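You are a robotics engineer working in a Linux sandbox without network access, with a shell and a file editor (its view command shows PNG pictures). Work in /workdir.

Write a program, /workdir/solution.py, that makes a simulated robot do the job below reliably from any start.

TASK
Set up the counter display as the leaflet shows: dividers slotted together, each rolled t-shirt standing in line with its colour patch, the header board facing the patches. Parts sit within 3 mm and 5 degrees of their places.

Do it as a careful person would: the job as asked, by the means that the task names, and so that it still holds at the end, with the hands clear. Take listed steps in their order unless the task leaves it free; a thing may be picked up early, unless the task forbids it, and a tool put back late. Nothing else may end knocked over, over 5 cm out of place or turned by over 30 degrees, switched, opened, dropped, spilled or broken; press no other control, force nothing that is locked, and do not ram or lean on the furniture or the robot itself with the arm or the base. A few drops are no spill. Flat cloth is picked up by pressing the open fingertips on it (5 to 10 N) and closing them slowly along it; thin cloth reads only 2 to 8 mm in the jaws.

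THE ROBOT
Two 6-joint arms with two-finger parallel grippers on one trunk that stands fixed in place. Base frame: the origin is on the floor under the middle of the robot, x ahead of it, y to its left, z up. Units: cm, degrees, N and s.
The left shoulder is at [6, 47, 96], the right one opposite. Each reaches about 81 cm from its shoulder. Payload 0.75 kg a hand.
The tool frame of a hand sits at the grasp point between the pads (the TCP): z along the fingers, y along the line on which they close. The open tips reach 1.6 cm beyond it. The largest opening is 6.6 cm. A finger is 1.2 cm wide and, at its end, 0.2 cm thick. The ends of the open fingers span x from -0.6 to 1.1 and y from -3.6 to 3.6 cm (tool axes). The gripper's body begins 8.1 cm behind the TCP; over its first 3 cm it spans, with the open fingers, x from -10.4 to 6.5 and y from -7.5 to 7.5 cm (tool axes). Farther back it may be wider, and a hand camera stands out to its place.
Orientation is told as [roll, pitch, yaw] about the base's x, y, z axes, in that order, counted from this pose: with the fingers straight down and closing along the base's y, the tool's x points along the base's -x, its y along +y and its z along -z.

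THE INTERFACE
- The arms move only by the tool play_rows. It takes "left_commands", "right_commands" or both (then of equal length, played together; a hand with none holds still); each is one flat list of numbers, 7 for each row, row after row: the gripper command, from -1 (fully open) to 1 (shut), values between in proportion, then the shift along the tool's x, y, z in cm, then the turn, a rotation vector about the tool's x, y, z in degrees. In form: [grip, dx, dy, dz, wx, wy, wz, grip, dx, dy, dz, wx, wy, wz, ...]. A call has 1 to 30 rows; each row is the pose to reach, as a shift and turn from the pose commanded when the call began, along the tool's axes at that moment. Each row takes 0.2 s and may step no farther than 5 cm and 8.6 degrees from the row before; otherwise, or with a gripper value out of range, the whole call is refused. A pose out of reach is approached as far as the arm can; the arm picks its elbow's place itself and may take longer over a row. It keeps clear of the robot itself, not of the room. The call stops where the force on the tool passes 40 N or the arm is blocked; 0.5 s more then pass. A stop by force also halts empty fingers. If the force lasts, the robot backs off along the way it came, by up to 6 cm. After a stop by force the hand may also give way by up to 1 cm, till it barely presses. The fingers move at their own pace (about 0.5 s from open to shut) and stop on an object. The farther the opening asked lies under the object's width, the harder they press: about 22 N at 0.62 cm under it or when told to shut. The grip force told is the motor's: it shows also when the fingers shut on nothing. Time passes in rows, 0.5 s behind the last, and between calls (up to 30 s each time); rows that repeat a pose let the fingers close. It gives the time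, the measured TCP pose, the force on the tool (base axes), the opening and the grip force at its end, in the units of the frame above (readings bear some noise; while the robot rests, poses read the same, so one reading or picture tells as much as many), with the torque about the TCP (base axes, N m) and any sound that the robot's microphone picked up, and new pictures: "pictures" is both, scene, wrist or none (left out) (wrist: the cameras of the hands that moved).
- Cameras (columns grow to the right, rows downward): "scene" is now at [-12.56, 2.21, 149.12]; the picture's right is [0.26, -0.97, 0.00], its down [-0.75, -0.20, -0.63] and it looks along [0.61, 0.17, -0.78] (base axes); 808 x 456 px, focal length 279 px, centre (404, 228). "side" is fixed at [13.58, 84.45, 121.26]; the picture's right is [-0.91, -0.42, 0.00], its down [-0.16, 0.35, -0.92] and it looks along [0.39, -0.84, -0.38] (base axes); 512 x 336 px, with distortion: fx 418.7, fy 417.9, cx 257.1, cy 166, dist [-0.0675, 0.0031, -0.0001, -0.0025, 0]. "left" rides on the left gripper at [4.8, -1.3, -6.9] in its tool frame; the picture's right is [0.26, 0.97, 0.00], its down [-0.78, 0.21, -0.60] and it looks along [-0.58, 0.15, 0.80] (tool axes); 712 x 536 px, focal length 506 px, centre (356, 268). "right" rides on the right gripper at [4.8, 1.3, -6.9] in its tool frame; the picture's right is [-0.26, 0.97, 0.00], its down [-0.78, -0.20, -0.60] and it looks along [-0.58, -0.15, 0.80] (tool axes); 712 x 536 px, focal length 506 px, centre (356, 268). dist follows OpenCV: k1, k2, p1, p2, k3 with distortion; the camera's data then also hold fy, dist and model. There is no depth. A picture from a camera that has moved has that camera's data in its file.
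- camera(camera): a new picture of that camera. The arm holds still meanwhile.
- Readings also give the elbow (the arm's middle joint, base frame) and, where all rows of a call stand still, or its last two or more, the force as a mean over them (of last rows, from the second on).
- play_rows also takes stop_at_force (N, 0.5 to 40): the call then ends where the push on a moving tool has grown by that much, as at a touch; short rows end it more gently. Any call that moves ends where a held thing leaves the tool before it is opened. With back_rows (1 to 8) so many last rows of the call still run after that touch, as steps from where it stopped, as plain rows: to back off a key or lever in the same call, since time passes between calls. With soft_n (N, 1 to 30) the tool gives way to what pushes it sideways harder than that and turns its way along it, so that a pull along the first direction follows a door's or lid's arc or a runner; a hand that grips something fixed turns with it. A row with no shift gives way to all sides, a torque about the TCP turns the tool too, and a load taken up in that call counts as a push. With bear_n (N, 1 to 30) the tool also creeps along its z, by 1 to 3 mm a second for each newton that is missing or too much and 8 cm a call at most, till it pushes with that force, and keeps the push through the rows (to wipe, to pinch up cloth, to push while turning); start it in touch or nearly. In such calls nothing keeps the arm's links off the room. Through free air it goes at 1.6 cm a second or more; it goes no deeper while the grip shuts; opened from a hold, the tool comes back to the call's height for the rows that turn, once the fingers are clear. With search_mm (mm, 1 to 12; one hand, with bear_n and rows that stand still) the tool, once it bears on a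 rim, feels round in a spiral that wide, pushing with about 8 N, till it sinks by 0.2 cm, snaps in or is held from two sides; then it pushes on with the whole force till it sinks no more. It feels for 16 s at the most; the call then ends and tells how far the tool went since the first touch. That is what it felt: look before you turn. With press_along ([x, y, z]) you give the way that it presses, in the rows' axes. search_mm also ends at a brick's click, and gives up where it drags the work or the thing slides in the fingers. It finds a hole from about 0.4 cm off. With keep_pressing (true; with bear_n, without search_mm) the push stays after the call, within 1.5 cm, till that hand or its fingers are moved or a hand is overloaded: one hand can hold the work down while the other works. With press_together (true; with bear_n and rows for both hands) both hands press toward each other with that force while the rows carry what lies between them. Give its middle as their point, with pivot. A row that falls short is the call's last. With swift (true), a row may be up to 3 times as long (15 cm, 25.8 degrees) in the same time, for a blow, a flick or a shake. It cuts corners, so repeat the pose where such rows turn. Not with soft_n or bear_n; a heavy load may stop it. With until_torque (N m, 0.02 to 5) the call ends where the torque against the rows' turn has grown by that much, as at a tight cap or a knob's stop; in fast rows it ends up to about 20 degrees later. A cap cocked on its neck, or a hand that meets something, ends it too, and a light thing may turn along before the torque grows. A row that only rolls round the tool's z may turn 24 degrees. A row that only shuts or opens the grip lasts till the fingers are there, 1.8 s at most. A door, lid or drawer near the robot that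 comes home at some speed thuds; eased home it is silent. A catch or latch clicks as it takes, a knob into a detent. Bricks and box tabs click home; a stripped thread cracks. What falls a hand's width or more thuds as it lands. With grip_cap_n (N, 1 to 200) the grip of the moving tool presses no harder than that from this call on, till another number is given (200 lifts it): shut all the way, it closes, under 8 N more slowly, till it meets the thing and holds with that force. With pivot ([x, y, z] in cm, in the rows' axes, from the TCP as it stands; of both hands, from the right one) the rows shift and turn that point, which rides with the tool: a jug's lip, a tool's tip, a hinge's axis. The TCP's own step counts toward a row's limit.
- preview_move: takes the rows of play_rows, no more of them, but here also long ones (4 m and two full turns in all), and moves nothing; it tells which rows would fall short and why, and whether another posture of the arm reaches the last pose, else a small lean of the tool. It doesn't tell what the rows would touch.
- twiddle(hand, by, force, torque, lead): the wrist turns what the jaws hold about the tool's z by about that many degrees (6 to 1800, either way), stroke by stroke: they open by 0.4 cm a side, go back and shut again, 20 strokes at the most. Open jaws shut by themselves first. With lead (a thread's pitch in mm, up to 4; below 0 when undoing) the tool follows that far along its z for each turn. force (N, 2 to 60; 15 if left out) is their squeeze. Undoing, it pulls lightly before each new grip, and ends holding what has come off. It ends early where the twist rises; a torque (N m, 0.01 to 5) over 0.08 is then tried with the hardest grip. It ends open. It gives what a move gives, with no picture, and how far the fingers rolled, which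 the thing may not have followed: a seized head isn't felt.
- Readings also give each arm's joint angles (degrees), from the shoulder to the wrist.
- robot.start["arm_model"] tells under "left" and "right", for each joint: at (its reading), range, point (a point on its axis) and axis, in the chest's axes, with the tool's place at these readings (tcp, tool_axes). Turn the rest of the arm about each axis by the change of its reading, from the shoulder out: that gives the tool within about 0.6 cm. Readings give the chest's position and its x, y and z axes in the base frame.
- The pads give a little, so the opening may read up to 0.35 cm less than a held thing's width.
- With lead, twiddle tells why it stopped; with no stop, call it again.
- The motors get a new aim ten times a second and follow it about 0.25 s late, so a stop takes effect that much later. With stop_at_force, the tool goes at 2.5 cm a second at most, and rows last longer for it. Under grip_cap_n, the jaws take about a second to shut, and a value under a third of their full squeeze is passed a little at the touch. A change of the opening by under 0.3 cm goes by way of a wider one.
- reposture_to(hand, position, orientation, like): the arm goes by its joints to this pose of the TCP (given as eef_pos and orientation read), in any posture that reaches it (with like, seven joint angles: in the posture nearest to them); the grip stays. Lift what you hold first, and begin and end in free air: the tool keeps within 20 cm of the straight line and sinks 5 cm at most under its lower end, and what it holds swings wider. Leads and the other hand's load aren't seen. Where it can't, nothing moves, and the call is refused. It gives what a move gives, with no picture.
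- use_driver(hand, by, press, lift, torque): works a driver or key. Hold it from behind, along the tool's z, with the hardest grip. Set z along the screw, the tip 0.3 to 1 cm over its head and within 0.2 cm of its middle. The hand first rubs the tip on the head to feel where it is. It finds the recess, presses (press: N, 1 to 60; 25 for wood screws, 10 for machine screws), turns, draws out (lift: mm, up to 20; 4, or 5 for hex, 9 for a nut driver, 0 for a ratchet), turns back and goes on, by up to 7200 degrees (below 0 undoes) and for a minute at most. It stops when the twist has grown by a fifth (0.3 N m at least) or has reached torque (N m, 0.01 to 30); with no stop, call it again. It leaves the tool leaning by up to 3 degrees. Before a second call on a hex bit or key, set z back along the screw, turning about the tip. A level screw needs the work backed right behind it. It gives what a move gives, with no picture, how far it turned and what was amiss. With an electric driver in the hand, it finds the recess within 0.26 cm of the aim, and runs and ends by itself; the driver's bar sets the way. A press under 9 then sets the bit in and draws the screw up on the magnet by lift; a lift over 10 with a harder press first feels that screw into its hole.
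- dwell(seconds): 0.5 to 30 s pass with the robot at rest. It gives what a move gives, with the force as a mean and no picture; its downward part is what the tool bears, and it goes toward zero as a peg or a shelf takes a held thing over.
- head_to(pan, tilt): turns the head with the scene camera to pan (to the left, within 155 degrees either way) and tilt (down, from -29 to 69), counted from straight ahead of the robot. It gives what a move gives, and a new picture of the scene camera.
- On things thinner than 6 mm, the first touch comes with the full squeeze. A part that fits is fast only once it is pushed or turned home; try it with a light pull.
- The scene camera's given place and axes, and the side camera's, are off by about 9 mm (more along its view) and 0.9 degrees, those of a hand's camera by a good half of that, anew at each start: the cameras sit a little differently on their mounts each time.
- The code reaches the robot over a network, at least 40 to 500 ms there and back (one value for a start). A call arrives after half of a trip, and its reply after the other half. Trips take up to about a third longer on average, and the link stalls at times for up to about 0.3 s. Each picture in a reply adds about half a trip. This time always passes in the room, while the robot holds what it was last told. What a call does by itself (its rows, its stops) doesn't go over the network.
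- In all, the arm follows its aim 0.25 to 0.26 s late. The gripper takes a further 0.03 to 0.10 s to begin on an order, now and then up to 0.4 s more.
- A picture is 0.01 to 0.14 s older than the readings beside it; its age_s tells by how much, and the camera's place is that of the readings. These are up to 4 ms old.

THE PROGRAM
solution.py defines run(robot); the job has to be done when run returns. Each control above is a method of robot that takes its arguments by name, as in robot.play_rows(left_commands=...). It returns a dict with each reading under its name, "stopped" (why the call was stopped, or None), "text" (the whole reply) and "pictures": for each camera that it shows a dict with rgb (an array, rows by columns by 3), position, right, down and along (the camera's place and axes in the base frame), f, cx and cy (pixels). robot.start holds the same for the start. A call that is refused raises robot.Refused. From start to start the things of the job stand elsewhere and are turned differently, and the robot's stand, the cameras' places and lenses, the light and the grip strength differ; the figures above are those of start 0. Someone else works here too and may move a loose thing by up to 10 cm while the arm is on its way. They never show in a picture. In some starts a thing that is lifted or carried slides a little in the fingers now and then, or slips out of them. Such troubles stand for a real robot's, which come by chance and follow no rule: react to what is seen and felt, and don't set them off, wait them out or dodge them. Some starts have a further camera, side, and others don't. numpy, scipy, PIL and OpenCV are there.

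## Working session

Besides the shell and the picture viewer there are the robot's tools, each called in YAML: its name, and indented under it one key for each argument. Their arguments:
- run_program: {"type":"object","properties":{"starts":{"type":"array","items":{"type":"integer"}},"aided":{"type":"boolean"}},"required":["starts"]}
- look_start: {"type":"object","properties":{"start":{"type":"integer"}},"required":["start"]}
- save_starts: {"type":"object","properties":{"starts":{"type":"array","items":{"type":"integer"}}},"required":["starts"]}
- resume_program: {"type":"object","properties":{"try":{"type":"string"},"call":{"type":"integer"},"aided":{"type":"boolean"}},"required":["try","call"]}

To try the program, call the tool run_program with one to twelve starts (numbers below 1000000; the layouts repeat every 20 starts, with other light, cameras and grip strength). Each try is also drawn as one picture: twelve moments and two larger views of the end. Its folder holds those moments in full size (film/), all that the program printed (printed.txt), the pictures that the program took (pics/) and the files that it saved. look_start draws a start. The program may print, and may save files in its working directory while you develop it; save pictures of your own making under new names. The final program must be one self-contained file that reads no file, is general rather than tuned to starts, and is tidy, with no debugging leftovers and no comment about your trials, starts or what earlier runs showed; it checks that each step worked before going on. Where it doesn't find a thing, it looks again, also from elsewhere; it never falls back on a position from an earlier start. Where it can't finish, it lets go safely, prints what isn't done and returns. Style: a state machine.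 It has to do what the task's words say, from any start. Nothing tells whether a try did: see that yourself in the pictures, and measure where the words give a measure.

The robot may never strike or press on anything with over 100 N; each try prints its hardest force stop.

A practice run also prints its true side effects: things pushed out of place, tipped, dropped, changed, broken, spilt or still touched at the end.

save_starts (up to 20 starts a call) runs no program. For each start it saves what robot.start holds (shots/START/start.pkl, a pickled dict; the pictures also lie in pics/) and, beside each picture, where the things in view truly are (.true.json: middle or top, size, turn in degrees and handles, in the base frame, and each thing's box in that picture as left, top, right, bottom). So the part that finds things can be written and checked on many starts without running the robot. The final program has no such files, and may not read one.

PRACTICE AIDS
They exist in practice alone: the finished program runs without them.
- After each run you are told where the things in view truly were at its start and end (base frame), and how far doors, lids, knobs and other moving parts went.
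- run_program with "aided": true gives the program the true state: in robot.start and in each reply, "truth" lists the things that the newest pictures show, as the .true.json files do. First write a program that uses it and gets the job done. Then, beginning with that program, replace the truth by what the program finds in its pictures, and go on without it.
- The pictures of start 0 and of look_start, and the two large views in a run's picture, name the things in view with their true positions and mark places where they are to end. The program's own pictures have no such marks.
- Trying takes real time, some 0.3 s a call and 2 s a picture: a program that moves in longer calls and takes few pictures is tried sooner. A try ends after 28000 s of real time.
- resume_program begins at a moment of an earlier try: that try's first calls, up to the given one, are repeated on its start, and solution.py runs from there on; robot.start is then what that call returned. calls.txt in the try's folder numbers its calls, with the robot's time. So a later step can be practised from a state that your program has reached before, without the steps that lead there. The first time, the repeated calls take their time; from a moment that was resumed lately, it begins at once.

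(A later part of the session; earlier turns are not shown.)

run_program:
  starts: [45,46,47,48,49,50,51,52]

```text
start 45: the program ran to its end; ended at 2383 s after 541 calls; force stops 0; side effects: none; picture: runs/013_start45/film.png
truly, at the start (base frame, cm): long divider middle [43.7, 33.0, 78.0], turned -90.0 degrees; long divider middle [59.3, 33.0, 78.0], turned -90.0 degrees; short divider middle [38.5, 33.0, 78.0], turned -90.0 degrees; short divider middle [48.9, 33.0, 78.0], turned -90.0 degrees; short divider middle [54.1, 33.0, 78.0], turned -90.0 degrees; header board middle [64.5, 33.0, 83.4], turned -90.0 degrees; rolled pink t-shirt middle [61.5, -29.1, 79.7], turned -115.0 degrees; rolled pink t-shirt middle [61.5, -13.5, 79.7], turned -90.0 degrees; rolled pink t-shirt middle [61.5, -21.3, 79.7], turned -65.0 degrees; rolled yellow t-shirt middle [61.5, -36.9, 79.7], turned -40.0 degrees; rolled yellow t-shirt middle [41.5, -13.5, 79.7], turned -140.0 degrees; rolled yellow t-shirt middle [51.5, -29.1, 79.7], turned -115.0 degrees; rolled green t-shirt middle [41.5, -36.9, 79.7], turned -90.0 degrees; rolled green t-shirt middle [41.5, -29.1, 79.7], turned -65.0 degrees; rolled green t-shirt middle [51.5, -36.9, 79.7], turned -40.0 degrees; rolled blue t-shirt middle [41.5, -21.3, 79.7], turned -140.0 degrees
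truly, at the end (base frame, cm): long divider middle [54.2, 4.3, 78.6], turned -90.0 degrees; long divider middle [48.9, 4.3, 78.6], turned -90.0 degrees; short divider middle [51.5, 9.5, 78.6], turned 0.0 degrees; short divider middle [51.5, 4.3, 78.6], turned 0.0 degrees; short divider middle [51.6, -1.0, 78.6], turned 0.0 degrees; header board middle [64.5, 33.0, 83.4], turned -90.0 degrees; rolled pink t-shirt middle [56.7, 12.2, 80.3], turned -85.0 degrees; rolled pink t-shirt middle [46.2, 12.2, 80.3], turned -110.0 degrees; rolled pink t-shirt middle [51.6, 12.1, 80.3], turned -15.0 degrees; rolled yellow t-shirt middle [56.8, 6.9, 80.3], turned -50.0 degrees; rolled yellow t-shirt middle [55.6, -3.8, 83.2], turned 41.0 degrees; rolled yellow t-shirt middle [51.5, 6.9, 80.3], turned -136.0 degrees; rolled green t-shirt middle [41.5, -36.9, 79.7], turned -90.0 degrees; rolled green t-shirt middle [41.4, -29.2, 79.7], turned -67.0 degrees; rolled green t-shirt middle [56.8, 1.5, 80.3], turned -49.0 degrees; rolled blue t-shirt middle [41.5, -21.3, 79.7], turned -140.0 degrees
long divider at (2.4, 0.0) in the tray: dropped on purpose
t-shirt at (-5.5, 7.9) in the tray: dropped on purpose
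t-shirt at (5.1, 2.6) in the tray: dropped on purpose
t-shirt at (-0.2, -2.6) in the tray: stopped in row 11 (right hand): the held thing left the tool; the commanded pose is now the measured one
t-shirt at (-0.2, -2.6) in the tray: the part catches on its way in
t-shirt at (-0.2, -2.6) in the tray: the part catches on its way in
t-shirt at (-0.2, -2.6) in the tray: the part catches on its way in
t-shirt at (-0.2, -2.6) in the tray: the part catches on its way in
t-shirt at (-0.2, -2.6) in the tray: the part catches on its way in
Not done: t-shirt at (-5.5, 2.6) in the tray
Not done: t-shirt at (-0.2, -2.6) in the tray
Not done: t-shirt at (-5.5, -2.6) in the tray
Not done: t-shirt at (5.1, -7.9) in the tray
Not done: t-shirt at (-0.2, -7.9) in the tray
Not done: t-shirt at (-5.5, -7.9) in the tray
Not done: header board at (7.8, 0.0) in the tray
calls 538 done 11 cpu 928

start 46: the program ran to its end; ended at 2505 s after 562 calls; force stops 0; side effects: none; picture: runs/013_start46/film.png
truly, at the start (base frame, cm): long divider middle [43.7, 33.0, 78.0], turned -90.0 degrees; long divider middle [59.3, 33.0, 78.0], turned -90.0 degrees; short divider middle [38.5, 33.0, 78.0], turned -90.0 degrees; short divider middle [48.9, 33.0, 78.0], turned -90.0 degrees; short divider middle [54.1, 33.0, 78.0], turned -90.0 degrees; header board middle [64.5, 33.0, 83.4], turned -90.0 degrees; rolled pink t-shirt middle [61.5, -29.1, 79.7], turned -115.0 degrees; rolled pink t-shirt middle [61.5, -13.5, 79.7], turned -90.0 degrees; rolled pink t-shirt middle [61.5, -21.3, 79.7], turned -65.0 degrees; rolled yellow t-shirt middle [61.5, -36.9, 79.7], turned -40.0 degrees; rolled yellow t-shirt middle [41.5, -13.5, 79.7], turned -140.0 degrees; rolled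 yellow t-shirt middle [51.5, -29.1, 79.7], turned -115.0 degrees; rolled green t-shirt middle [41.5, -36.9, 79.7], turned -90.0 degrees; rolled green t-shirt middle [41.5, -29.1, 79.7], turned -65.0 degrees; rolled green t-shirt middle [51.5, -36.9, 79.7], turned -40.0 degrees; rolled blue t-shirt middle [41.5, -21.3, 79.7], turned -140.0 degrees
truly, at the end (base frame, cm): long divider middle [53.9, 4.1, 78.6], turned -90.0 degrees; long divider middle [48.6, 4.0, 78.6], turned -90.0 degrees; short divider middle [51.3, -1.3, 78.6], turned 0.0 degrees; short divider middle [51.2, 9.3, 78.6], turned 1.0 degrees; short divider middle [51.3, 4.1, 78.6], turned 0.0 degrees; header board middle [59.3, 4.1, 84.0], turned -90.0 degrees; rolled pink t-shirt middle [56.4, 12.1, 80.3], turned -64.0 degrees; rolled pink t-shirt middle [45.9, 11.9, 80.3], turned -109.0 degrees; rolled pink t-shirt middle [51.1, 12.1, 80.3], turned -15.0 degrees; rolled yellow t-shirt middle [51.1, 6.8, 80.3], turned -59.0 degrees; rolled yellow t-shirt middle [56.5, 6.8, 80.3], turned -159.0 degrees; rolled yellow t-shirt middle [45.8, 6.7, 80.3], turned -134.0 degrees; rolled green t-shirt middle [45.9, 1.5, 80.3], turned 1.0 degrees; rolled green t-shirt middle [51.4, 1.4, 80.3], turned -94.0 degrees; rolled green t-shirt middle [56.6, 1.4, 80.3], turned -59.0 degrees; rolled blue t-shirt middle [46.0, -3.9, 80.3], turned -79.0 degrees
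short divider at (-0.2, -5.3) in the tray: no part is found that can be brought there
t-shirt at (-5.5, 2.6) in the tray: dropped on purpose
header board at (7.8, 0.0) in the tray: dropped on purpose
calls 560 done 18 cpu 820

start 47: the program ran to its end; ended at 2878 s after 666 calls; force stops 0; side effects: none; picture: runs/013_start47/film.png
truly, at the start (base frame, cm): long divider middle [43.7, 33.0, 78.0], turned -90.0 degrees; long divider middle [59.3, 33.0, 78.0], turned -90.0 degrees; short divider middle [38.5, 33.0, 78.0], turned -90.0 degrees; short divider middle [48.9, 33.0, 78.0], turned -90.0 degrees; short divider middle [54.1, 33.0, 78.0], turned -90.0 degrees; header board middle [64.5, 33.0, 83.4], turned -90.0 degrees; rolled pink t-shirt middle [61.5, -29.1, 79.7], turned -115.0 degrees; rolled pink t-shirt middle [61.5, -13.5, 79.7], turned -90.0 degrees; rolled pink t-shirt middle [61.5, -21.3, 79.7], turned -65.0 degrees; rolled yellow t-shirt middle [61.5, -36.9, 79.7], turned -40.0 degrees; rolled yellow t-shirt middle [41.5, -13.5, 79.7], turned -140.0 degrees; rolled yellow t-shirt middle [51.5, -29.1, 79.7], turned -115.0 degrees; rolled green t-shirt middle [41.5, -36.9, 79.7], turned -90.0 degrees; rolled green t-shirt middle [41.5, -29.1, 79.7], turned -65.0 degrees; rolled green t-shirt middle [51.5, -36.9, 79.7], turned -40.0 degrees; rolled blue t-shirt middle [41.5, -21.3, 79.7], turned -140.0 degrees
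truly, at the end (base frame, cm): long divider middle [54.0, 4.0, 78.6], turned -90.0 degrees; long divider middle [48.6, 4.0, 78.6], turned -90.0 degrees; short divider middle [51.3, 9.3, 78.6], turned 0.0 degrees; short divider middle [51.3, 4.0, 78.6], turned 0.0 degrees; short divider middle [51.3, -1.3, 78.6], turned 0.0 degrees; header board middle [67.9, 32.8, 83.6], turned -90.0 degrees; rolled pink t-shirt middle [56.7, 12.0, 80.3], turned -95.0 degrees; rolled pink t-shirt middle [46.1, 11.9, 80.3], turned -110.0 degrees; rolled pink t-shirt middle [51.3, 12.0, 80.3], turned -15.0 degrees; rolled yellow t-shirt middle [51.3, 6.6, 80.3], turned -50.0 degrees; rolled yellow t-shirt middle [56.7, 6.5, 80.3], turned -160.0 degrees; rolled yellow t-shirt middle [46.0, 6.7, 80.3], turned -145.0 degrees; rolled green t-shirt middle [51.4, 1.2, 80.3], turned -10.0 degrees; rolled green t-shirt middle [46.2, 1.3, 80.3], turned -28.0 degrees; rolled green t-shirt middle [56.5, 1.4, 80.3], turned -60.0 degrees; rolled blue t-shirt middle [46.1, -3.9, 80.3], turned -90.0 degrees
short divider at (-0.2, 5.3) in the tray: dropped on purpose
t-shirt at (-0.2, -2.6) in the tray: dropped on purpose
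header board at (7.8, 0.0) in the tray: the hand does not get to the part
header board at (7.8, 0.0) in the tray: the fingers have missed the part
header board at (7.8, 0.0) in the tray: no part is found that can be brought there
header board at (7.8, 0.0) in the tray: no part is found that can be brought there
header board at (7.8, 0.0) in the tray: no part is found that can be brought there
header board at (7.8, 0.0) in the tray: no part is found that can be brought there
Not done: header board at (7.8, 0.0) in the tray
calls 664 done 17 cpu 991

start 48: the program ran to its end; ended at 2122 s after 548 calls; force stops 0; side effects: none; picture: runs/013_start48/film.png
truly, at the start (base frame, cm): long divider middle [43.7, 33.0, 78.0], turned -90.0 degrees; long divider middle [59.3, 33.0, 78.0], turned -90.0 degrees; short divider middle [38.5, 33.0, 78.0], turned -90.0 degrees; short divider middle [48.9, 33.0, 78.0], turned -90.0 degrees; short divider middle [54.1, 33.0, 78.0], turned -90.0 degrees; header board middle [64.5, 33.0, 83.4], turned -90.0 degrees; rolled pink t-shirt middle [61.5, -29.1, 79.7], turned -115.0 degrees; rolled pink t-shirt middle [61.5, -13.5, 79.7], turned -90.0 degrees; rolled pink t-shirt middle [61.5, -21.3, 79.7], turned -65.0 degrees; rolled yellow t-shirt middle [61.5, -36.9, 79.7], turned -40.0 degrees; rolled yellow t-shirt middle [41.5, -13.5, 79.7], turned -140.0 degrees; rolled yellow t-shirt middle [51.5, -29.1, 79.7], turned -115.0 degrees; rolled green t-shirt middle [41.5, -36.9, 79.7], turned -90.0 degrees; rolled green t-shirt middle [41.5, -29.1, 79.7], turned -65.0 degrees; rolled green t-shirt middle [51.5, -36.9, 79.7], turned -40.0 degrees; rolled blue t-shirt middle [41.5, -21.3, 79.7], turned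 -140.0 degrees
truly, at the end (base frame, cm): long divider middle [53.8, 4.0, 78.6], turned -90.0 degrees; long divider middle [48.5, 4.0, 78.6], turned -90.0 degrees; short divider middle [51.2, -1.3, 78.6], turned 0.0 degrees; short divider middle [51.2, 9.4, 78.6], turned 0.0 degrees; short divider middle [51.2, 4.1, 78.6], turned 1.0 degrees; header board middle [59.2, 4.2, 84.0], turned -90.0 degrees; rolled pink t-shirt middle [56.5, 12.0, 80.3], turned -53.0 degrees; rolled pink t-shirt middle [45.7, 12.1, 80.3], turned -109.0 degrees; rolled pink t-shirt middle [51.2, 12.1, 80.3], turned -24.0 degrees; rolled yellow t-shirt middle [51.1, 6.8, 80.3], turned -49.0 degrees; rolled yellow t-shirt middle [56.5, 6.8, 80.3], turned -159.0 degrees; rolled yellow t-shirt middle [45.9, 6.8, 80.3], turned -121.0 degrees; rolled green t-shirt middle [45.9, 1.2, 80.3], turned -9.0 degrees; rolled green t-shirt middle [51.3, 1.4, 80.3], turned -94.0 degrees; rolled green t-shirt middle [56.4, 1.3, 80.3], turned -59.0 degrees; rolled blue t-shirt middle [46.0, -3.9, 80.3], turned -164.0 degrees
t-shirt at (5.1, 7.9) in the tray: dropped on purpose
t-shirt at (-5.5, -7.9) in the tray: stopped in row 17 (right hand): the held thing left the tool; the commanded pose is now the measured one
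calls 547 done 18 cpu 657

start 49: the program ran to its end; ended at 2501 s after 603 calls; force stops 0; side effects: none; picture: runs/013_start49/film.png
truly, at the start (base frame, cm): long divider middle [43.7, 33.0, 78.0], turned -90.0 degrees; long divider middle [59.3, 33.0, 78.0], turned -90.0 degrees; short divider middle [38.5, 33.0, 78.0], turned -90.0 degrees; short divider middle [48.9, 33.0, 78.0], turned -90.0 degrees; short divider middle [54.1, 33.0, 78.0], turned -90.0 degrees; header board middle [64.5, 33.0, 83.4], turned -90.0 degrees; rolled pink t-shirt middle [61.5, -29.1, 79.7], turned -115.0 degrees; rolled pink t-shirt middle [61.5, -13.5, 79.7], turned -90.0 degrees; rolled pink t-shirt middle [61.5, -21.3, 79.7], turned -65.0 degrees; rolled yellow t-shirt middle [61.5, -36.9, 79.7], turned -40.0 degrees; rolled yellow t-shirt middle [41.5, -13.5, 79.7], turned -140.0 degrees; rolled yellow t-shirt middle [51.5, -29.1, 79.7], turned -115.0 degrees; rolled green t-shirt middle [41.5, -36.9, 79.7], turned -90.0 degrees; rolled green t-shirt middle [41.5, -29.1, 79.7], turned -65.0 degrees; rolled green t-shirt middle [51.5, -36.9, 79.7], turned -40.0 degrees; rolled blue t-shirt middle [41.5, -21.3, 79.7], turned -140.0 degrees
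truly, at the end (base frame, cm): long divider middle [53.9, 4.0, 78.6], turned -90.0 degrees; long divider middle [48.6, 4.0, 78.6], turned -90.0 degrees; short divider middle [51.2, 9.3, 78.6], turned 0.0 degrees; short divider middle [51.2, 4.0, 78.6], turned 1.0 degrees; short divider middle [51.3, -1.3, 78.6], turned 0.0 degrees; header board middle [59.3, 4.1, 84.0], turned -90.0 degrees; rolled pink t-shirt middle [56.4, 12.0, 80.3], turned -65.0 degrees; rolled pink t-shirt middle [45.9, 12.1, 80.3], turned -110.0 degrees; rolled pink t-shirt middle [51.2, 12.0, 80.3], turned -15.0 degrees; rolled yellow t-shirt middle [51.3, 6.8, 80.3], turned -60.0 degrees; rolled yellow t-shirt middle [56.5, 6.6, 80.3], turned -160.0 degrees; rolled yellow t-shirt middle [46.0, 6.6, 80.3], turned -145.0 degrees; rolled green t-shirt middle [45.9, 1.4, 80.3], turned 0.0 degrees; rolled green t-shirt middle [51.3, 1.5, 80.3], turned -95.0 degrees; rolled green t-shirt middle [56.6, 1.4, 80.3], turned -60.0 degrees; rolled blue t-shirt middle [45.9, -3.9, 80.3], turned -80.0 degrees
short divider at (-0.2, -5.3) in the tray: dropped on purpose
t-shirt at (-0.2, 7.9) in the tray: dropped on purpose
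t-shirt at (-0.2, 2.6) in the tray: dropped on purpose
t-shirt at (-5.5, -2.6) in the tray: dropped on purpose
t-shirt at (-0.2, -7.9) in the tray: stopped in row 10 (right hand): the held thing left the tool; the commanded pose is now the measured one
calls 599 done 18 cpu 834

start 50: the program ran to its end; ended at 1891 s after 510 calls; force stops 0; side effects: none; picture: runs/013_start50/film.png
truly, at the start (base frame, cm): long divider middle [43.7, 33.0, 78.0], turned -90.0 degrees; long divider middle [59.3, 33.0, 78.0], turned -90.0 degrees; short divider middle [38.5, 33.0, 78.0], turned -90.0 degrees; short divider middle [48.9, 33.0, 78.0], turned -90.0 degrees; short divider middle [54.1, 33.0, 78.0], turned -90.0 degrees; header board middle [64.5, 33.0, 83.4], turned -90.0 degrees; rolled pink t-shirt middle [61.5, -29.1, 79.7], turned -115.0 degrees; rolled pink t-shirt middle [61.5, -13.5, 79.7], turned -90.0 degrees; rolled pink t-shirt middle [61.5, -21.3, 79.7], turned -65.0 degrees; rolled yellow t-shirt middle [61.5, -36.9, 79.7], turned -40.0 degrees; rolled yellow t-shirt middle [41.5, -13.5, 79.7], turned -140.0 degrees; rolled yellow t-shirt middle [51.5, -29.1, 79.7], turned -115.0 degrees; rolled green t-shirt middle [41.5, -36.9, 79.7], turned -90.0 degrees; rolled green t-shirt middle [41.5, -29.1, 79.7], turned -65.0 degrees; rolled green t-shirt middle [51.5, -36.9, 79.7], turned -40.0 degrees; rolled blue t-shirt middle [41.5, -21.3, 79.7], turned -140.0 degrees
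truly, at the end (base frame, cm): long divider middle [53.8, 4.1, 78.6], turned -90.0 degrees; long divider middle [48.5, 4.1, 78.6], turned -90.0 degrees; short divider middle [51.2, 9.4, 78.6], turned 0.0 degrees; short divider middle [51.2, 4.1, 78.6], turned 1.0 degrees; short divider middle [51.2, -1.2, 78.6], turned 1.0 degrees; header board middle [59.2, 4.2, 84.0], turned -90.0 degrees; rolled pink t-shirt middle [56.4, 12.0, 80.3], turned -85.0 degrees; rolled pink t-shirt middle [45.9, 12.0, 80.3], turned -110.0 degrees; rolled pink t-shirt middle [51.3, 12.0, 80.3], turned -24.0 degrees; rolled yellow t-shirt middle [51.2, 6.9, 80.3], turned -50.0 degrees; rolled yellow t-shirt middle [56.5, 6.7, 80.3], turned -160.0 degrees; rolled yellow t-shirt middle [45.8, 6.7, 80.3], turned -145.0 degrees; rolled green t-shirt middle [45.9, 1.4, 80.3], turned 0.0 degrees; rolled green t-shirt middle [51.3, 1.4, 80.3], turned -95.0 degrees; rolled green t-shirt middle [56.4, 1.5, 80.3], turned -70.0 degrees; rolled blue t-shirt middle [45.8, -3.9, 80.3], turned -79.0 degrees
t-shirt at (-0.2, -7.9) in the tray: dropped on purpose
calls 509 done 18 cpu 581

start 51: the program ran to its end; ended at 2378 s after 584 calls; force stops 0; side effects: none; picture: runs/013_start51/film.png
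truly, at the start (base frame, cm): long divider middle [43.7, 33.0, 78.0], turned -90.0 degrees; long divider middle [59.3, 33.0, 78.0], turned -90.0 degrees; short divider middle [38.5, 33.0, 78.0], turned -90.0 degrees; short divider middle [48.9, 33.0, 78.0], turned -90.0 degrees; short divider middle [54.1, 33.0, 78.0], turned -90.0 degrees; header board middle [64.5, 33.0, 83.4], turned -90.0 degrees; rolled pink t-shirt middle [61.5, -29.1, 79.7], turned -115.0 degrees; rolled pink t-shirt middle [61.5, -13.5, 79.7], turned -90.0 degrees; rolled pink t-shirt middle [61.5, -21.3, 79.7], turned -65.0 degrees; rolled yellow t-shirt middle [61.5, -36.9, 79.7], turned -40.0 degrees; rolled yellow t-shirt middle [41.5, -13.5, 79.7], turned -140.0 degrees; rolled yellow t-shirt middle [51.5, -29.1, 79.7], turned -115.0 degrees; rolled green t-shirt middle [41.5, -36.9, 79.7], turned -90.0 degrees; rolled green t-shirt middle [41.5, -29.1, 79.7], turned -65.0 degrees; rolled green t-shirt middle [51.5, -36.9, 79.7], turned -40.0 degrees; rolled blue t-shirt middle [41.5, -21.3, 79.7], turned -140.0 degrees
truly, at the end (base frame, cm): long divider middle [53.8, 4.2, 78.6], turned -90.0 degrees; long divider middle [48.5, 4.1, 78.6], turned -90.0 degrees; short divider middle [51.1, -1.2, 78.6], turned 1.0 degrees; short divider middle [51.1, 9.4, 78.6], turned 0.0 degrees; short divider middle [51.1, 4.1, 78.6], turned 0.0 degrees; header board middle [59.1, 4.3, 84.0], turned -90.0 degrees; rolled pink t-shirt middle [45.8, 12.2, 80.3], turned -5.0 degrees; rolled pink t-shirt middle [51.1, 12.1, 80.3], turned -41.0 degrees; rolled pink t-shirt middle [56.3, 12.2, 80.3], turned -65.0 degrees; rolled yellow t-shirt middle [51.2, 6.9, 80.3], turned -70.0 degrees;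 rolled yellow t-shirt middle [56.3, 6.9, 80.3], turned -160.0 degrees; rolled yellow t-shirt middle [45.7, 7.0, 80.3], turned -145.0 degrees; rolled green t-shirt middle [51.0, 1.6, 80.3], turned -125.0 degrees; rolled green t-shirt middle [45.7, 1.4, 80.3], turned -95.0 degrees; rolled green t-shirt middle [56.5, 1.7, 80.3], turned -59.0 degrees; rolled blue t-shirt middle [46.0, -3.7, 80.3], turned -80.0 degrees
short divider at (-0.2, 5.3) in the tray: dropped on purpose
t-shirt at (-0.2, 2.6) in the tray: dropped on purpose
t-shirt at (-0.2, -7.9) in the tray: dropped on purpose
header board at (7.8, 0.0) in the tray: the part catches on its way in
header board at (7.8, 0.0) in the tray: the part catches on its way in
calls 581 done 18 cpu 791

start 52: the program ran to its end; ended at 2235 s after 541 calls; force stops 0; side effects: none; picture: runs/013_start52/film.png
truly, at the start (base frame, cm): long divider middle [43.7, 33.0, 78.0], turned -90.0 degrees; long divider middle [59.3, 33.0, 78.0], turned -90.0 degrees; short divider middle [38.5, 33.0, 78.0], turned -90.0 degrees; short divider middle [48.9, 33.0, 78.0], turned -90.0 degrees; short divider middle [54.1, 33.0, 78.0], turned -90.0 degrees; header board middle [64.5, 33.0, 83.4], turned -90.0 degrees; rolled pink t-shirt middle [61.5, -29.1, 79.7], turned -115.0 degrees; rolled pink t-shirt middle [61.5, -13.5, 79.7], turned -90.0 degrees; rolled pink t-shirt middle [61.5, -21.3, 79.7], turned -65.0 degrees; rolled yellow t-shirt middle [61.5, -36.9, 79.7], turned -40.0 degrees; rolled yellow t-shirt middle [41.5, -13.5, 79.7], turned -140.0 degrees; rolled yellow t-shirt middle [51.5, -29.1, 79.7], turned -115.0 degrees; rolled green t-shirt middle [41.5, -36.9, 79.7], turned -90.0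 degrees; rolled green t-shirt middle [41.5, -29.1, 79.7], turned -65.0 degrees; rolled green t-shirt middle [51.5, -36.9, 79.7], turned -40.0 degrees; rolled blue t-shirt middle [41.5, -21.3, 79.7], turned -140.0 degrees
truly, at the end (base frame, cm): long divider middle [54.2, 4.2, 78.6], turned -90.0 degrees; long divider middle [48.9, 4.0, 78.6], turned -90.0 degrees; short divider middle [51.5, 9.4, 78.6], turned 2.0 degrees; short divider middle [51.5, 4.1, 78.6], turned 3.0 degrees; short divider middle [51.6, -1.2, 78.6], turned 3.0 degrees; header board middle [64.5, 33.0, 83.4], turned -90.0 degrees; rolled pink t-shirt middle [56.8, 12.0, 80.3], turned -65.0 degrees; rolled pink t-shirt middle [46.3, 12.0, 80.3], turned -110.0 degrees; rolled pink t-shirt middle [51.5, 12.0, 80.3], turned -15.0 degrees; rolled yellow t-shirt middle [51.6, 6.7, 80.3], turned -60.0 degrees; rolled yellow t-shirt middle [56.9, 6.7, 80.3], turned -160.0 degrees; rolled yellow t-shirt middle [46.2, 6.6, 80.3], turned -146.0 degrees; rolled green t-shirt middle [46.4, 1.4, 80.3], turned 0.0 degrees; rolled green t-shirt middle [51.6, 1.5, 80.3], turned -105.0 degrees; rolled green t-shirt middle [56.8, 1.5, 80.3], turned -50.0 degrees; rolled blue t-shirt middle [41.5, -21.3, 79.7], turned -140.0 degrees
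long divider at (2.4, 0.0) in the tray: dropped on purpose
short divider at (-0.2, 0.0) in the tray: dropped on purpose
short divider at (-0.2, -5.3) in the tray: dropped on purpose
t-shirt at (5.1, -7.9) in the tray: dropped on purpose
t-shirt at (5.1, -7.9) in the tray: the part does not get over its place
t-shirt at (5.1, -7.9) in the tray: this grip no longer suits the place
t-shirt at (5.1, -7.9) in the tray: the part does not get over its place
t-shirt at (5.1, -7.9) in the tray: the part does not get over its place
t-shirt at (5.1, -7.9) in the tray: the part does not get over its place
Not done: t-shirt at (5.1, -7.9) in the tray
Not done: t-shirt at (-0.2, -7.9) in the tray
Not done: t-shirt at (-5.5, -7.9) in the tray
Not done: header board at (7.8, 0.0) in the tray
calls 537 done 14 cpu 848
```

```bash
cd /workdir; ls; ls runs | tail -30; wc -l src/*.py; cat build.sh
```

```text
__pycache__
bak
build.sh
dev
pics
runs
shots
solution.py
src
start0
tmp
009_start27
009_start28
009_start29
009_start30
009_start31
009_start32
009_start33
009_start34
009_start35
010_start36
010_start37
010_start38
010_start39
010_start41
010_start42
010_start43
010_start44
011_start2
011_start6
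011_start7
011_start8
012_start0
013_start45
013_start46
013_start47
013_start48
013_start49
013_start50
013_start51
013_start52
  279 src/a_geometry.py
  176 src/b_arm.py
  391 src/c_vision.py
  144 src/d_motion.py
  258 src/e_plan.py
  127 src/f_scout.py
  414 src/g_job.py
  112 src/z_debug.py
 1901 total
#!/bin/bash
# build.sh [extra python line]
cd /workdir
{ cat src/[a-y]_*.py; echo; echo "STATES = [n for n in 'find_tray survey choose reach grasp carry align insert seat release finish search recover inspect put_back report'.split() if hasattr(Job, n)]"; cat src/z_debug.py; echo "$1"; } > ${OUT:-solution.py}
python -m py_compile ${OUT:-solution.py}
```

```bash
cd /workdir; cat src/a_geometry.py src/b_arm.py
```

```text
"""Sets up the counter display: dividers, rolled t-shirts and header board.

The parts are found by matching their edges in the pictures.  The same matches
calibrate both arms and their cameras, so that the program works in true poses.
A state machine (class Job) then moves one part at a time and checks each step.
Units are cm and, unless a name or a call says degrees, radians.
"""
from collections import Counter
from contextlib import suppress
from functools import lru_cache, partial
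from itertools import combinations, product

import cv2
import numpy as np
from scipy.linalg import block_diag
from scipy.spatial import ConvexHull
from scipy.spatial.transform import Rotation

X, Y, Z = np.eye(3)


# ---------------------------------------------------------------- poses

def pose(position=(0, 0, 0), rotation=np.eye(3)):
    T = np.eye(4)
    T[:3, :3], T[:3, 3] = rotation, position
    return T


def inv(T):
    return pose(-T[:3, :3].T @ T[:3, 3], T[:3, :3].T)


def apply(T, points):
    return np.asarray(points) @ T[:3, :3].T + T[:3, 3]


def rotate(vector):
    return cv2.Rodrigues(np.asarray(vector, float))[0]


def turn(axis, degrees):
    return pose(rotation=rotate(axis * np.radians(degrees)))


def step(d):
    """The pose for a shift d[:3] and a rotation vector d[3:]."""
    return pose(d[:3], rotate(d[3:]))


def gap(A, B):
    """Shift and rotation vector from B to A, along the outer axes."""
    turned = Rotation.from_matrix(A[:3, :3] @ B[:3, :3].T).as_rotvec()
    return np.r_[A[:3, 3] - B[:3, 3], turned]


def raised(T, height):
    return pose(height * Z) @ T


def adjoint(T):
    """Turns a small step in the frame T into the same motion in the outer frame."""
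    R = T[:3, :3]
    return np.block([[R, np.cross(T[:3, 3], R.T).T], [np.zeros((3, 3)), R]])


def spread(shift, degrees):
    """Covariance of a pose from its standard deviations."""
    return np.diag(np.r_[np.ones(3) * shift, np.ones(3) * np.radians(degrees)] ** 2)


def root(covariance):
    values, vectors = np.linalg.eigh(covariance)
    keep = values > 1e-12
    return vectors[:, keep] * np.sqrt(values[keep])


def norm(vectors):
    return np.linalg.norm(vectors, axis=-1)


def bearing(vector):
    return np.degrees(np.arctan2(vector[1], vector[0]))


def wrap(degrees):
    return (degrees + 180) % 360 - 180


# ---------------------------------------------------------------- shapes
# A part's frame lies in the middle of its foot, z up, x from its front to its back.

TRAY_X, TRAY_Y, TRAY_HEIGHT, TRAY_FLOOR = 8.675, 11.355, 6.17, 0.6
ENTRY = TRAY_HEIGHT - TRAY_FLOOR
PITCH, GRID_X, HEADER_X = 5.3, -0.2, 7.81
PATCH_Z = 2.40, 4.18
BOARD = 0.3
ROLL_RADIUS, ROLL_HEIGHT = 2.2, 9.0
OPEN, TIP = 6.6, 1.57
PADS = np.array([0.3, 0, 1.1])  # where the fingers pinch, in the tool frame


class Shape:
    """Convex solids that hide and obstruct, and straight edges that a camera can see."""

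    def __init__(self, length=0.0, height=0.0):
        self.length, self.height = length, height
        self.solids, self.corners = [], np.zeros((0, 3))
        self.skin = np.zeros((0, 3))
        self.edges = np.zeros((0, 4, 3))

    def solid(self, corners):
        corners = np.array(corners, float)
        planes = np.unique(ConvexHull(corners).equations.round(5), axis=0)
        touches = np.abs(corners @ planes[:, :3].T + planes[:, 3]) < 1e-3
        ridges = [np.linspace(corners[i], corners[j], int(norm(corners[i] - corners[j]) / 0.5) + 2)
                  for i, j in combinations(range(len(corners)), 2) if (touches[i] & touches[j]).sum() > 1]
        self.solids.append(planes)
        self.corners = np.vstack([self.corners, corners])
        self.skin = np.vstack([self.skin, *ridges])

    def box(self, xs, ys, zs):
        self.solid(list(product(xs, ys, zs)))

    def edge(self, a, b, *faces):
        """An edge from a to b that shows where one of its faces (their normals) does."""
        a, b = np.array(a, float), np.array(b, float)
        count = int(norm(b - a) / 0.4 + 0.3)
        along = (b - a) / norm(b - a)
        samples = [[a + (b - a) * (i + 0.5) / count, along, faces[0], faces[-1]] for i in range(count)]
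        self.edges = np.concatenate([self.edges, np.reshape(samples, (-1, 4, 3))])

    def outline(self, eye):
        """Points and directions of the edges that face an eye."""
        sight = eye - self.edges[:, 0]
        facing = np.einsum('nfi,ni->nf', self.edges[:, 2:], sight).max(1) > 0.03 * norm(sight)
        return self.edges[facing, 0], self.edges[facing, 1]

    def hides(self, eye, points, margin=-0.01):
        hidden = np.zeros(len(points), bool)
        for planes in self.solids:
            room = margin - planes[:, 3] - planes[:, :3] @ eye
            rate = (points - eye) @ planes[:, :3].T
            reach = room / np.where(rate == 0, 1e-9, rate)
            enter, leave = np.where(rate < 0, reach, 0).max(1), np.where(rate >= 0, reach, 1).min(1)
            hidden |= enter < np.minimum(leave, 1)
        return hidden

    def distance(self, points):
        return np.min([(points @ planes[:, :3].T + planes[:, 3]).max(1) for planes in self.solids], axis=0)


class Roll(Shape):
    """A rolled t-shirt: a cylinder with rounded rims, seen by its silhouette."""
    RIM = 0.3

    def __init__(self):
        super().__init__(2 * ROLL_RADIUS, ROLL_HEIGHT)
        angles = np.arange(48) * np.pi / 24
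        self.ring = np.c_[np.cos(angles), np.sin(angles), 0 * angles]
        self.solid([u * (ROLL_RADIUS - 0.08) + z * Z for u in self.ring[::3] for z in (0.12, ROLL_HEIGHT - 0.12)])

    def outline(self, eye):
        points, directions = [], []
        if norm(eye[:2]) > ROLL_RADIUS:
            heights = np.arange(0.6, ROLL_HEIGHT - 0.5, 0.3)
            for side in (-1, 1):
                angle = np.arctan2(eye[1], eye[0]) + side * np.arccos(ROLL_RADIUS / norm(eye[:2]))
                points.append(ROLL_RADIUS * np.array([np.cos(angle), np.sin(angle), 0]) + np.outer(heights, Z))
                directions.append(np.tile(Z, (len(heights), 1)))
        for z, outward in ((self.RIM, -Z), (ROLL_HEIGHT - self.RIM, Z)):
            core = self.ring * (ROLL_RADIUS - self.RIM) + z * Z
            across, along = ((eye - core) * self.ring).sum(1), (eye - core) @ outward
            normal = np.abs(along)[:, None] * self.ring + np.outer(np.abs(across), outward)
            grazed = across * along < 0
            points.append((core + self.RIM * normal / norm(normal)[:, None])[grazed])
            directions.append(np.cross(Z, self.ring)[grazed])
        return np.vstack(points), np.vstack(directions)

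    def distance(self, points):
        return np.maximum(norm(points[:, :2]) - ROLL_RADIUS, np.abs(points[:, 2] - ROLL_HEIGHT / 2) - ROLL_HEIGHT / 2)


def board_shape(length, height, notches=(), notches_up=False, top_corner=0.23):
    shape, half = Shape(length, height), length / 2
    near, far = (top_corner, 0.38) if notches_up else (0.38, top_corner)
    rim = [(-half, near), (near - half, 0)]
    for y in notches:
        rim += [(y - 0.51, 0), (y - 0.19, 0.32), (y - 0.19, 2.87), (y + 0.19, 2.87), (y + 0.19, 0.32), (y + 0.51, 0)]
    rim += [(half - near, 0), (half, near), (half, height - far), (half - far, height),
            (far - half, height), (-half, height - far)]
    rim = np.array([(0, y, height - z if notches_up else z) for y, z in rim], float)[::-1 if notches_up else 1]
    for a, b in zip(rim, np.roll(rim, -1, axis=0)):
        for face in (X, -X):
            shape.edge(a + face * BOARD / 2, b + face * BOARD / 2, face, np.cross(b - a, X) / norm(b - a))
    shape.box((-BOARD / 2, BOARD / 2), (-half, half), (0, height))
    return shape


def tray_shape():
    shape = Shape(2 * TRAY_Y, TRAY_HEIGHT)
    top, inner_x, inner_y, pad_y = TRAY_HEIGHT, 8.0, 10.87, 10.45
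    shape.box((-TRAY_X, TRAY_X), (-TRAY_Y, TRAY_Y), (0, TRAY_FLOOR))
    grooves = [GRID_X - PITCH / 2, GRID_X + PITCH / 2]
    pads = np.reshape([-inner_x] + [x + d for x in grooves for d in (-0.185, 0.185)] + [HEADER_X - 0.185], (3, 2))
    for s in (-1, 1):
        shape.box((s * inner_x, s * TRAY_X), (-TRAY_Y, TRAY_Y), (0, top))
        shape.box((-TRAY_X, TRAY_X), (s * pad_y, s * TRAY_Y), (0, top))
        for z, face in ((0, []), (top, [Z])):
            shape.edge((s * TRAY_X, -TRAY_Y, z), (s * TRAY_X, TRAY_Y, z), s * X, *face)
            shape.edge((-TRAY_X, s * TRAY_Y, z), (TRAY_X, s * TRAY_Y, z), s * Y, *face)
        shape.edge((s * inner_x, -pad_y, top), (s * inner_x, pad_y, top), -s * X, Z)
        shape.edge((s * inner_x, -pad_y, TRAY_FLOOR), (s * inner_x, pad_y, TRAY_FLOOR), -s * X)
        for k in (-1, 1):
            shape.edge((k * TRAY_X, s * TRAY_Y, 0), (k * TRAY_X, s * TRAY_Y, top), k * X, s * Y)
        for a, b in pads:
            shape.edge((a + 0.3, s * pad_y, top), (b - 0.3, s * pad_y, top), Z, -s * Y)
            shape.edge((a + 0.3, s * inner_y, top), (b - 0.3, s * inner_y, top), Z)
        for x in pads.ravel()[1:]:
            shape.edge((x, s * pad_y, TRAY_FLOOR), (x, s * pad_y, top - 0.3), -s * Y)
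    prints = [(-10.63, 10.63, 1.78, 4.81)] + [(y - 2, y + 2, *PATCH_Z) for y in COLUMNS]
    for y0, y1, z0, z1 in prints:
        frame = [(-TRAY_X - 0.01, y, z) for y, z in ((y0, z0), (y1, z0), (y1, z1), (y0, z1), (y0, z0))]
        for a, b in zip(frame, frame[1:]):
            shape.edge(a, b, -X)
    return shape


@lru_cache(maxsize=None)
def finger_shape(width):
    """Both fingers, in the tool frame."""
    shape = Shape()
    for s in (-1, 1):
        def at(xs, ys, zs):
            return [(x, s * (y + width / 2), z) for x, y, z in product(xs, ys, zs)]
        waist = at((-1.77, 1.76), (0.45, 2.19), [-3])
        shape.solid(waist + at((-0.15, 0.82), (0, 0.2), [TIP]))
        shape.solid(waist + at((-2.7, 2.9), (0.45, 2.5), (-5.5, -8.1)))
    return shape


def finger_edges():
    """The edges of the open fingers that their own camera sees."""
    shape = Shape()
    for s in (-1, 1):
        def at(x, y, z):
            return x, s * (y + OPEN / 2), z
        shape.edge(at(0.70, 0, TIP), at(-0.07, 0, TIP), -s * Y)
        shape.edge(at(-0.146, -0.006, 1.557), at(-1.772, 0.446, -3), -s * Y)
        shape.edge(at(0.831, 0.191, 1.583), at(1.5, 1.633, -1.728), X)
    return shape


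def wrist_shape(side):
    """The gripper's body, its cameras and the wrist, in the tool frame."""
    shape = Shape()
    shape.box((-1.8, 1.6), (-7.5, 7.5), (-9.9, -7.3))
    shape.box((-3.2, 3.2), (-3.0, 3.0), (-22.0, -9.9))
    shape.box((-10.6, -2.6), (-2.4, 2.4), (-14.0, -9.5))
    shape.box((2.6, 7.0), (-side * 2.9, side * 0.3), (-10.5, -6.3))
    return shape


def forearm_shape():
    """From the elbow to the wrist, against its x axis."""
    shape = Shape()
    shape.box((-33, 3), (-4, 4), (-4, 4))
    return shape


COLUMNS = PITCH * np.array([1.5, 0.5, -0.5, -1.5])
SHAPES = {
    'tray': tray_shape(),
    'long divider': board_shape(21.58, 5.6, (-PITCH, 0, PITCH), notches_up=True),
    'short divider': board_shape(15.5, 5.6, (-PITCH / 2, PITCH / 2)),
    'header board': board_shape(21.58, 16.5, top_corner=0.67),
    't-shirt': Roll(),
    'fingers': finger_edges(),
}


# ---------------------------------------------------------------- what is uncertain

class Frame:
    """An uncertain pose; corrections are small steps along its own axes."""

    def __init__(self, T=np.eye(4)):
        self.T = T

    def correct(self, d):
        self.T = self.T @ step(d)


class Offsets:
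    """By how much an arm's joints truly stand off their readings."""

    def __init__(self):
        self.angles = np.zeros(6)

    def correct(self, d):
        self.angles = self.angles + d


class Belief:
    """One covariance over all uncertain items, six numbers each."""

    def __init__(self):
        self.items, self.P = [], np.zeros((0, 0))

    def reset(self, item, covariance):
        if item not in self.items:
            item.columns = slice(len(self.P), len(self.P) + 6)
            self.items.append(item)
            self.P = np.pad(self.P, (0, 6))
        self.P[item.columns] = self.P[:, item.columns] = 0
        self.widen(item, covariance)

    def widen(self, item, covariance):
        self.P[item.columns, item.columns] += covariance

    def correct(self, d):
        for item in self.items:
            item.correct(d[item.columns])

    def snapshot(self):
        return self.P.copy(), [dict(vars(item)) for item in self.items]

    def restore(self, snapshot):
        self.P = snapshot[0].copy()
        for item, values in zip(self.items, snapshot[1]):
            vars(item).update(values)

    def motion(self, item, effect):
        """Spreads an item's 6 x 6 effect over the columns of all items."""
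        full = np.zeros((6, len(self.P)))
        full[:, item.columns] = effect
        return full


# ---------------------------------------------------------------- arms

JOINTS = [0, 1, 3, 4, 5, 6]
FINGERS_DOWN = np.diag([-1.0, 1.0, -1.0])
WRIST = np.array([0, 0, -20.0])
REACH = 60.4  # from the shoulder to the wrist
# For each joint: the range in which it is used, and the narrower one that is preferred.
USED = np.radians([(-165, 165), (-90, 69), (20, 160), (-85, 85), (22, 120), (-170, 170)])
LIKED = np.radians([(-150, 150), (-70, 65), (52, 140), (-55, 55), (42, 105), (-150, 150)])


def leaning(yaw, tilt, roll=0):
    """A tool rotation whose fingers lean by tilt towards the bearing yaw (degrees)."""
    return turn(Z, yaw) @ turn(Y, -tilt) @ turn(X, roll) @ pose(rotation=FINGERS_DOWN)


def jacobian(tool, axes, points):
    return np.vstack([np.cross(axes, tool[:3, 3] - points).T, axes.T])


def camera_pose(picture):
    axes = np.c_[picture['right'], picture['down'], picture['along']]
    return pose(picture['position'], Rotation.from_matrix(axes).as_matrix())


class Arm:
    """Kinematics and calibration of one arm.  q are the joint angles as they are read."""

    def __init__(self, name, start):
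        model, chest = start['arm_model'][name], np.array(start['chest position'])
        self.name, self.side = name, 1 if name == 'left' else -1
        self.zero = np.radians(model['at'])[JOINTS]
        self.limits = np.radians(model['range'])[JOINTS]
        self.axes = np.array(model['axis'])[JOINTS]
        self.axes /= norm(self.axes)[:, None]
        self.points = np.array(model['point'])[JOINTS] + chest
        self.flange = pose(model['tcp'] + chest, Rotation.from_matrix(np.transpose(model['tool_axes'])).as_matrix())
        self.shoulder = self.points[1]
        self.body, self.forearm = wrist_shape(self.side), forearm_shape()
        self.base, self.offsets, self.jitter = Frame(pose(self.shoulder)), Offsets(), Frame()
        self.mount = Frame(inv(self.told_pose(start)) @ camera_pose(start['pictures'][name]))
        self.read(start)

    def doubt(self, belief, shift):
        belief.reset(self.base, spread(shift, [0.6, 0.6, 2]))
        belief.reset(self.offsets, np.diag(np.radians([1.5, 1, 1, 3, 3, 3]) ** 2))
        belief.reset(self.mount, spread([0.5, 0.5, 1.1], 0.5))
        belief.reset(self.jitter, spread(0, 0))

    def told_pose(self, reply):
        rotation = Rotation.from_euler('xyz', reply[self.name + '_orientation'], degrees=True).as_matrix()
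        return pose(reply[self.name + '_eef_pos'], rotation @ FINGERS_DOWN)

    def read(self, reply):
        """Takes the joint angles that agree best with both the rounded angles and the told pose."""
        q = np.radians(reply[self.name + '_joint angles'])[JOINTS]
        at, axes, points = self.chain(q)
        weights = np.repeat([0.04, 1.0], 3)
        J = weights[:, None] * jacobian(at, axes, points)
        self.q = q + np.linalg.solve(J.T @ J + np.eye(6), J.T @ (weights * gap(self.told_pose(reply), at)))
        self.width = reply[self.name + '_width']

    def chain(self, q):
        """The tool pose of the flawless arm, and its joints' axes and points."""
        T, axes, points = np.eye(4), np.zeros((6, 3)), np.zeros((6, 3))
        for j in range(6):
            axes[j], points[j] = T[:3, :3] @ self.axes[j], apply(T, self.points[j])
            R = rotate(axes[j] * (q[j] - self.zero[j]))
            T = pose(points[j] - R @ points[j], R) @ T
        return T @ self.flange, axes, points

    def solve(self, T, q):
        """Joint angles near q that bring the flawless arm to T."""
        for _ in range(40):
            at, axes, points = self.chain(q)
            miss = gap(T, at)
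            if np.abs(miss).max() < 1e-4:
                break
            change = np.linalg.lstsq(jacobian(at, axes, points), miss, rcond=1e-6)[0]
            q = np.clip(q + change / max(1, np.abs(change).max() / 0.3), *self.limits.T)
        return q

    def stand(self):
        return self.base.T @ pose(-self.shoulder)

    def tool(self, q=None):
        """Where the tool truly is at the readings q."""
        q = self.q if q is None else q
        return self.stand() @ self.chain(q + self.offsets.angles)[0] @ self.jitter.T

    def angles(self, T, q):
        """The readings near q at which the tool truly is at T."""
        return self.solve(inv(self.stand()) @ T, q + self.offsets.angles) - self.offsets.angles

    def hull(self, T):
        """The open fingers, the hand and the forearm, each with its pose, when the tool is at T."""
        _, axes, points = self.chain(self.angles(T, self.zero) + self.offsets.angles)
        elbow = self.stand() @ pose(points[2], np.c_[axes[3], axes[2], np.cross(axes[3], axes[2])])
        return [(finger_shape(OPEN), T), (self.body, T), (self.forearm, elbow)]

    def stretch(self, T):
        """How far the wrist is from the shoulder with the tool at T."""
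        return norm(apply(T, WRIST) - self.base.T[:3, 3])

    def strain(self, T):
        """A cost that grows as the joints leave their preferred ranges for T; infinite if they can't go there."""
        q = self.angles(T, self.zero)
        excess = ((q[:, None] - LIKED) / (USED - LIKED)).max(1).clip(0)
        return 4 * excess @ excess if excess.max() < 1 and norm(gap(T, self.tool(q))) < 0.01 else np.inf

    def motion(self, belief, q):
        """How the true tool moves with each correction of the belief."""
        _, axes, points = self.chain(q + self.offsets.angles)
        joints = adjoint(self.stand()) @ np.vstack([np.cross(points, axes).T, axes.T])
        return (belief.motion(self.base, adjoint(self.base.T)) + belief.motion(self.offsets, joints)
                + belief.motion(self.jitter, adjoint(self.tool(q))))
```

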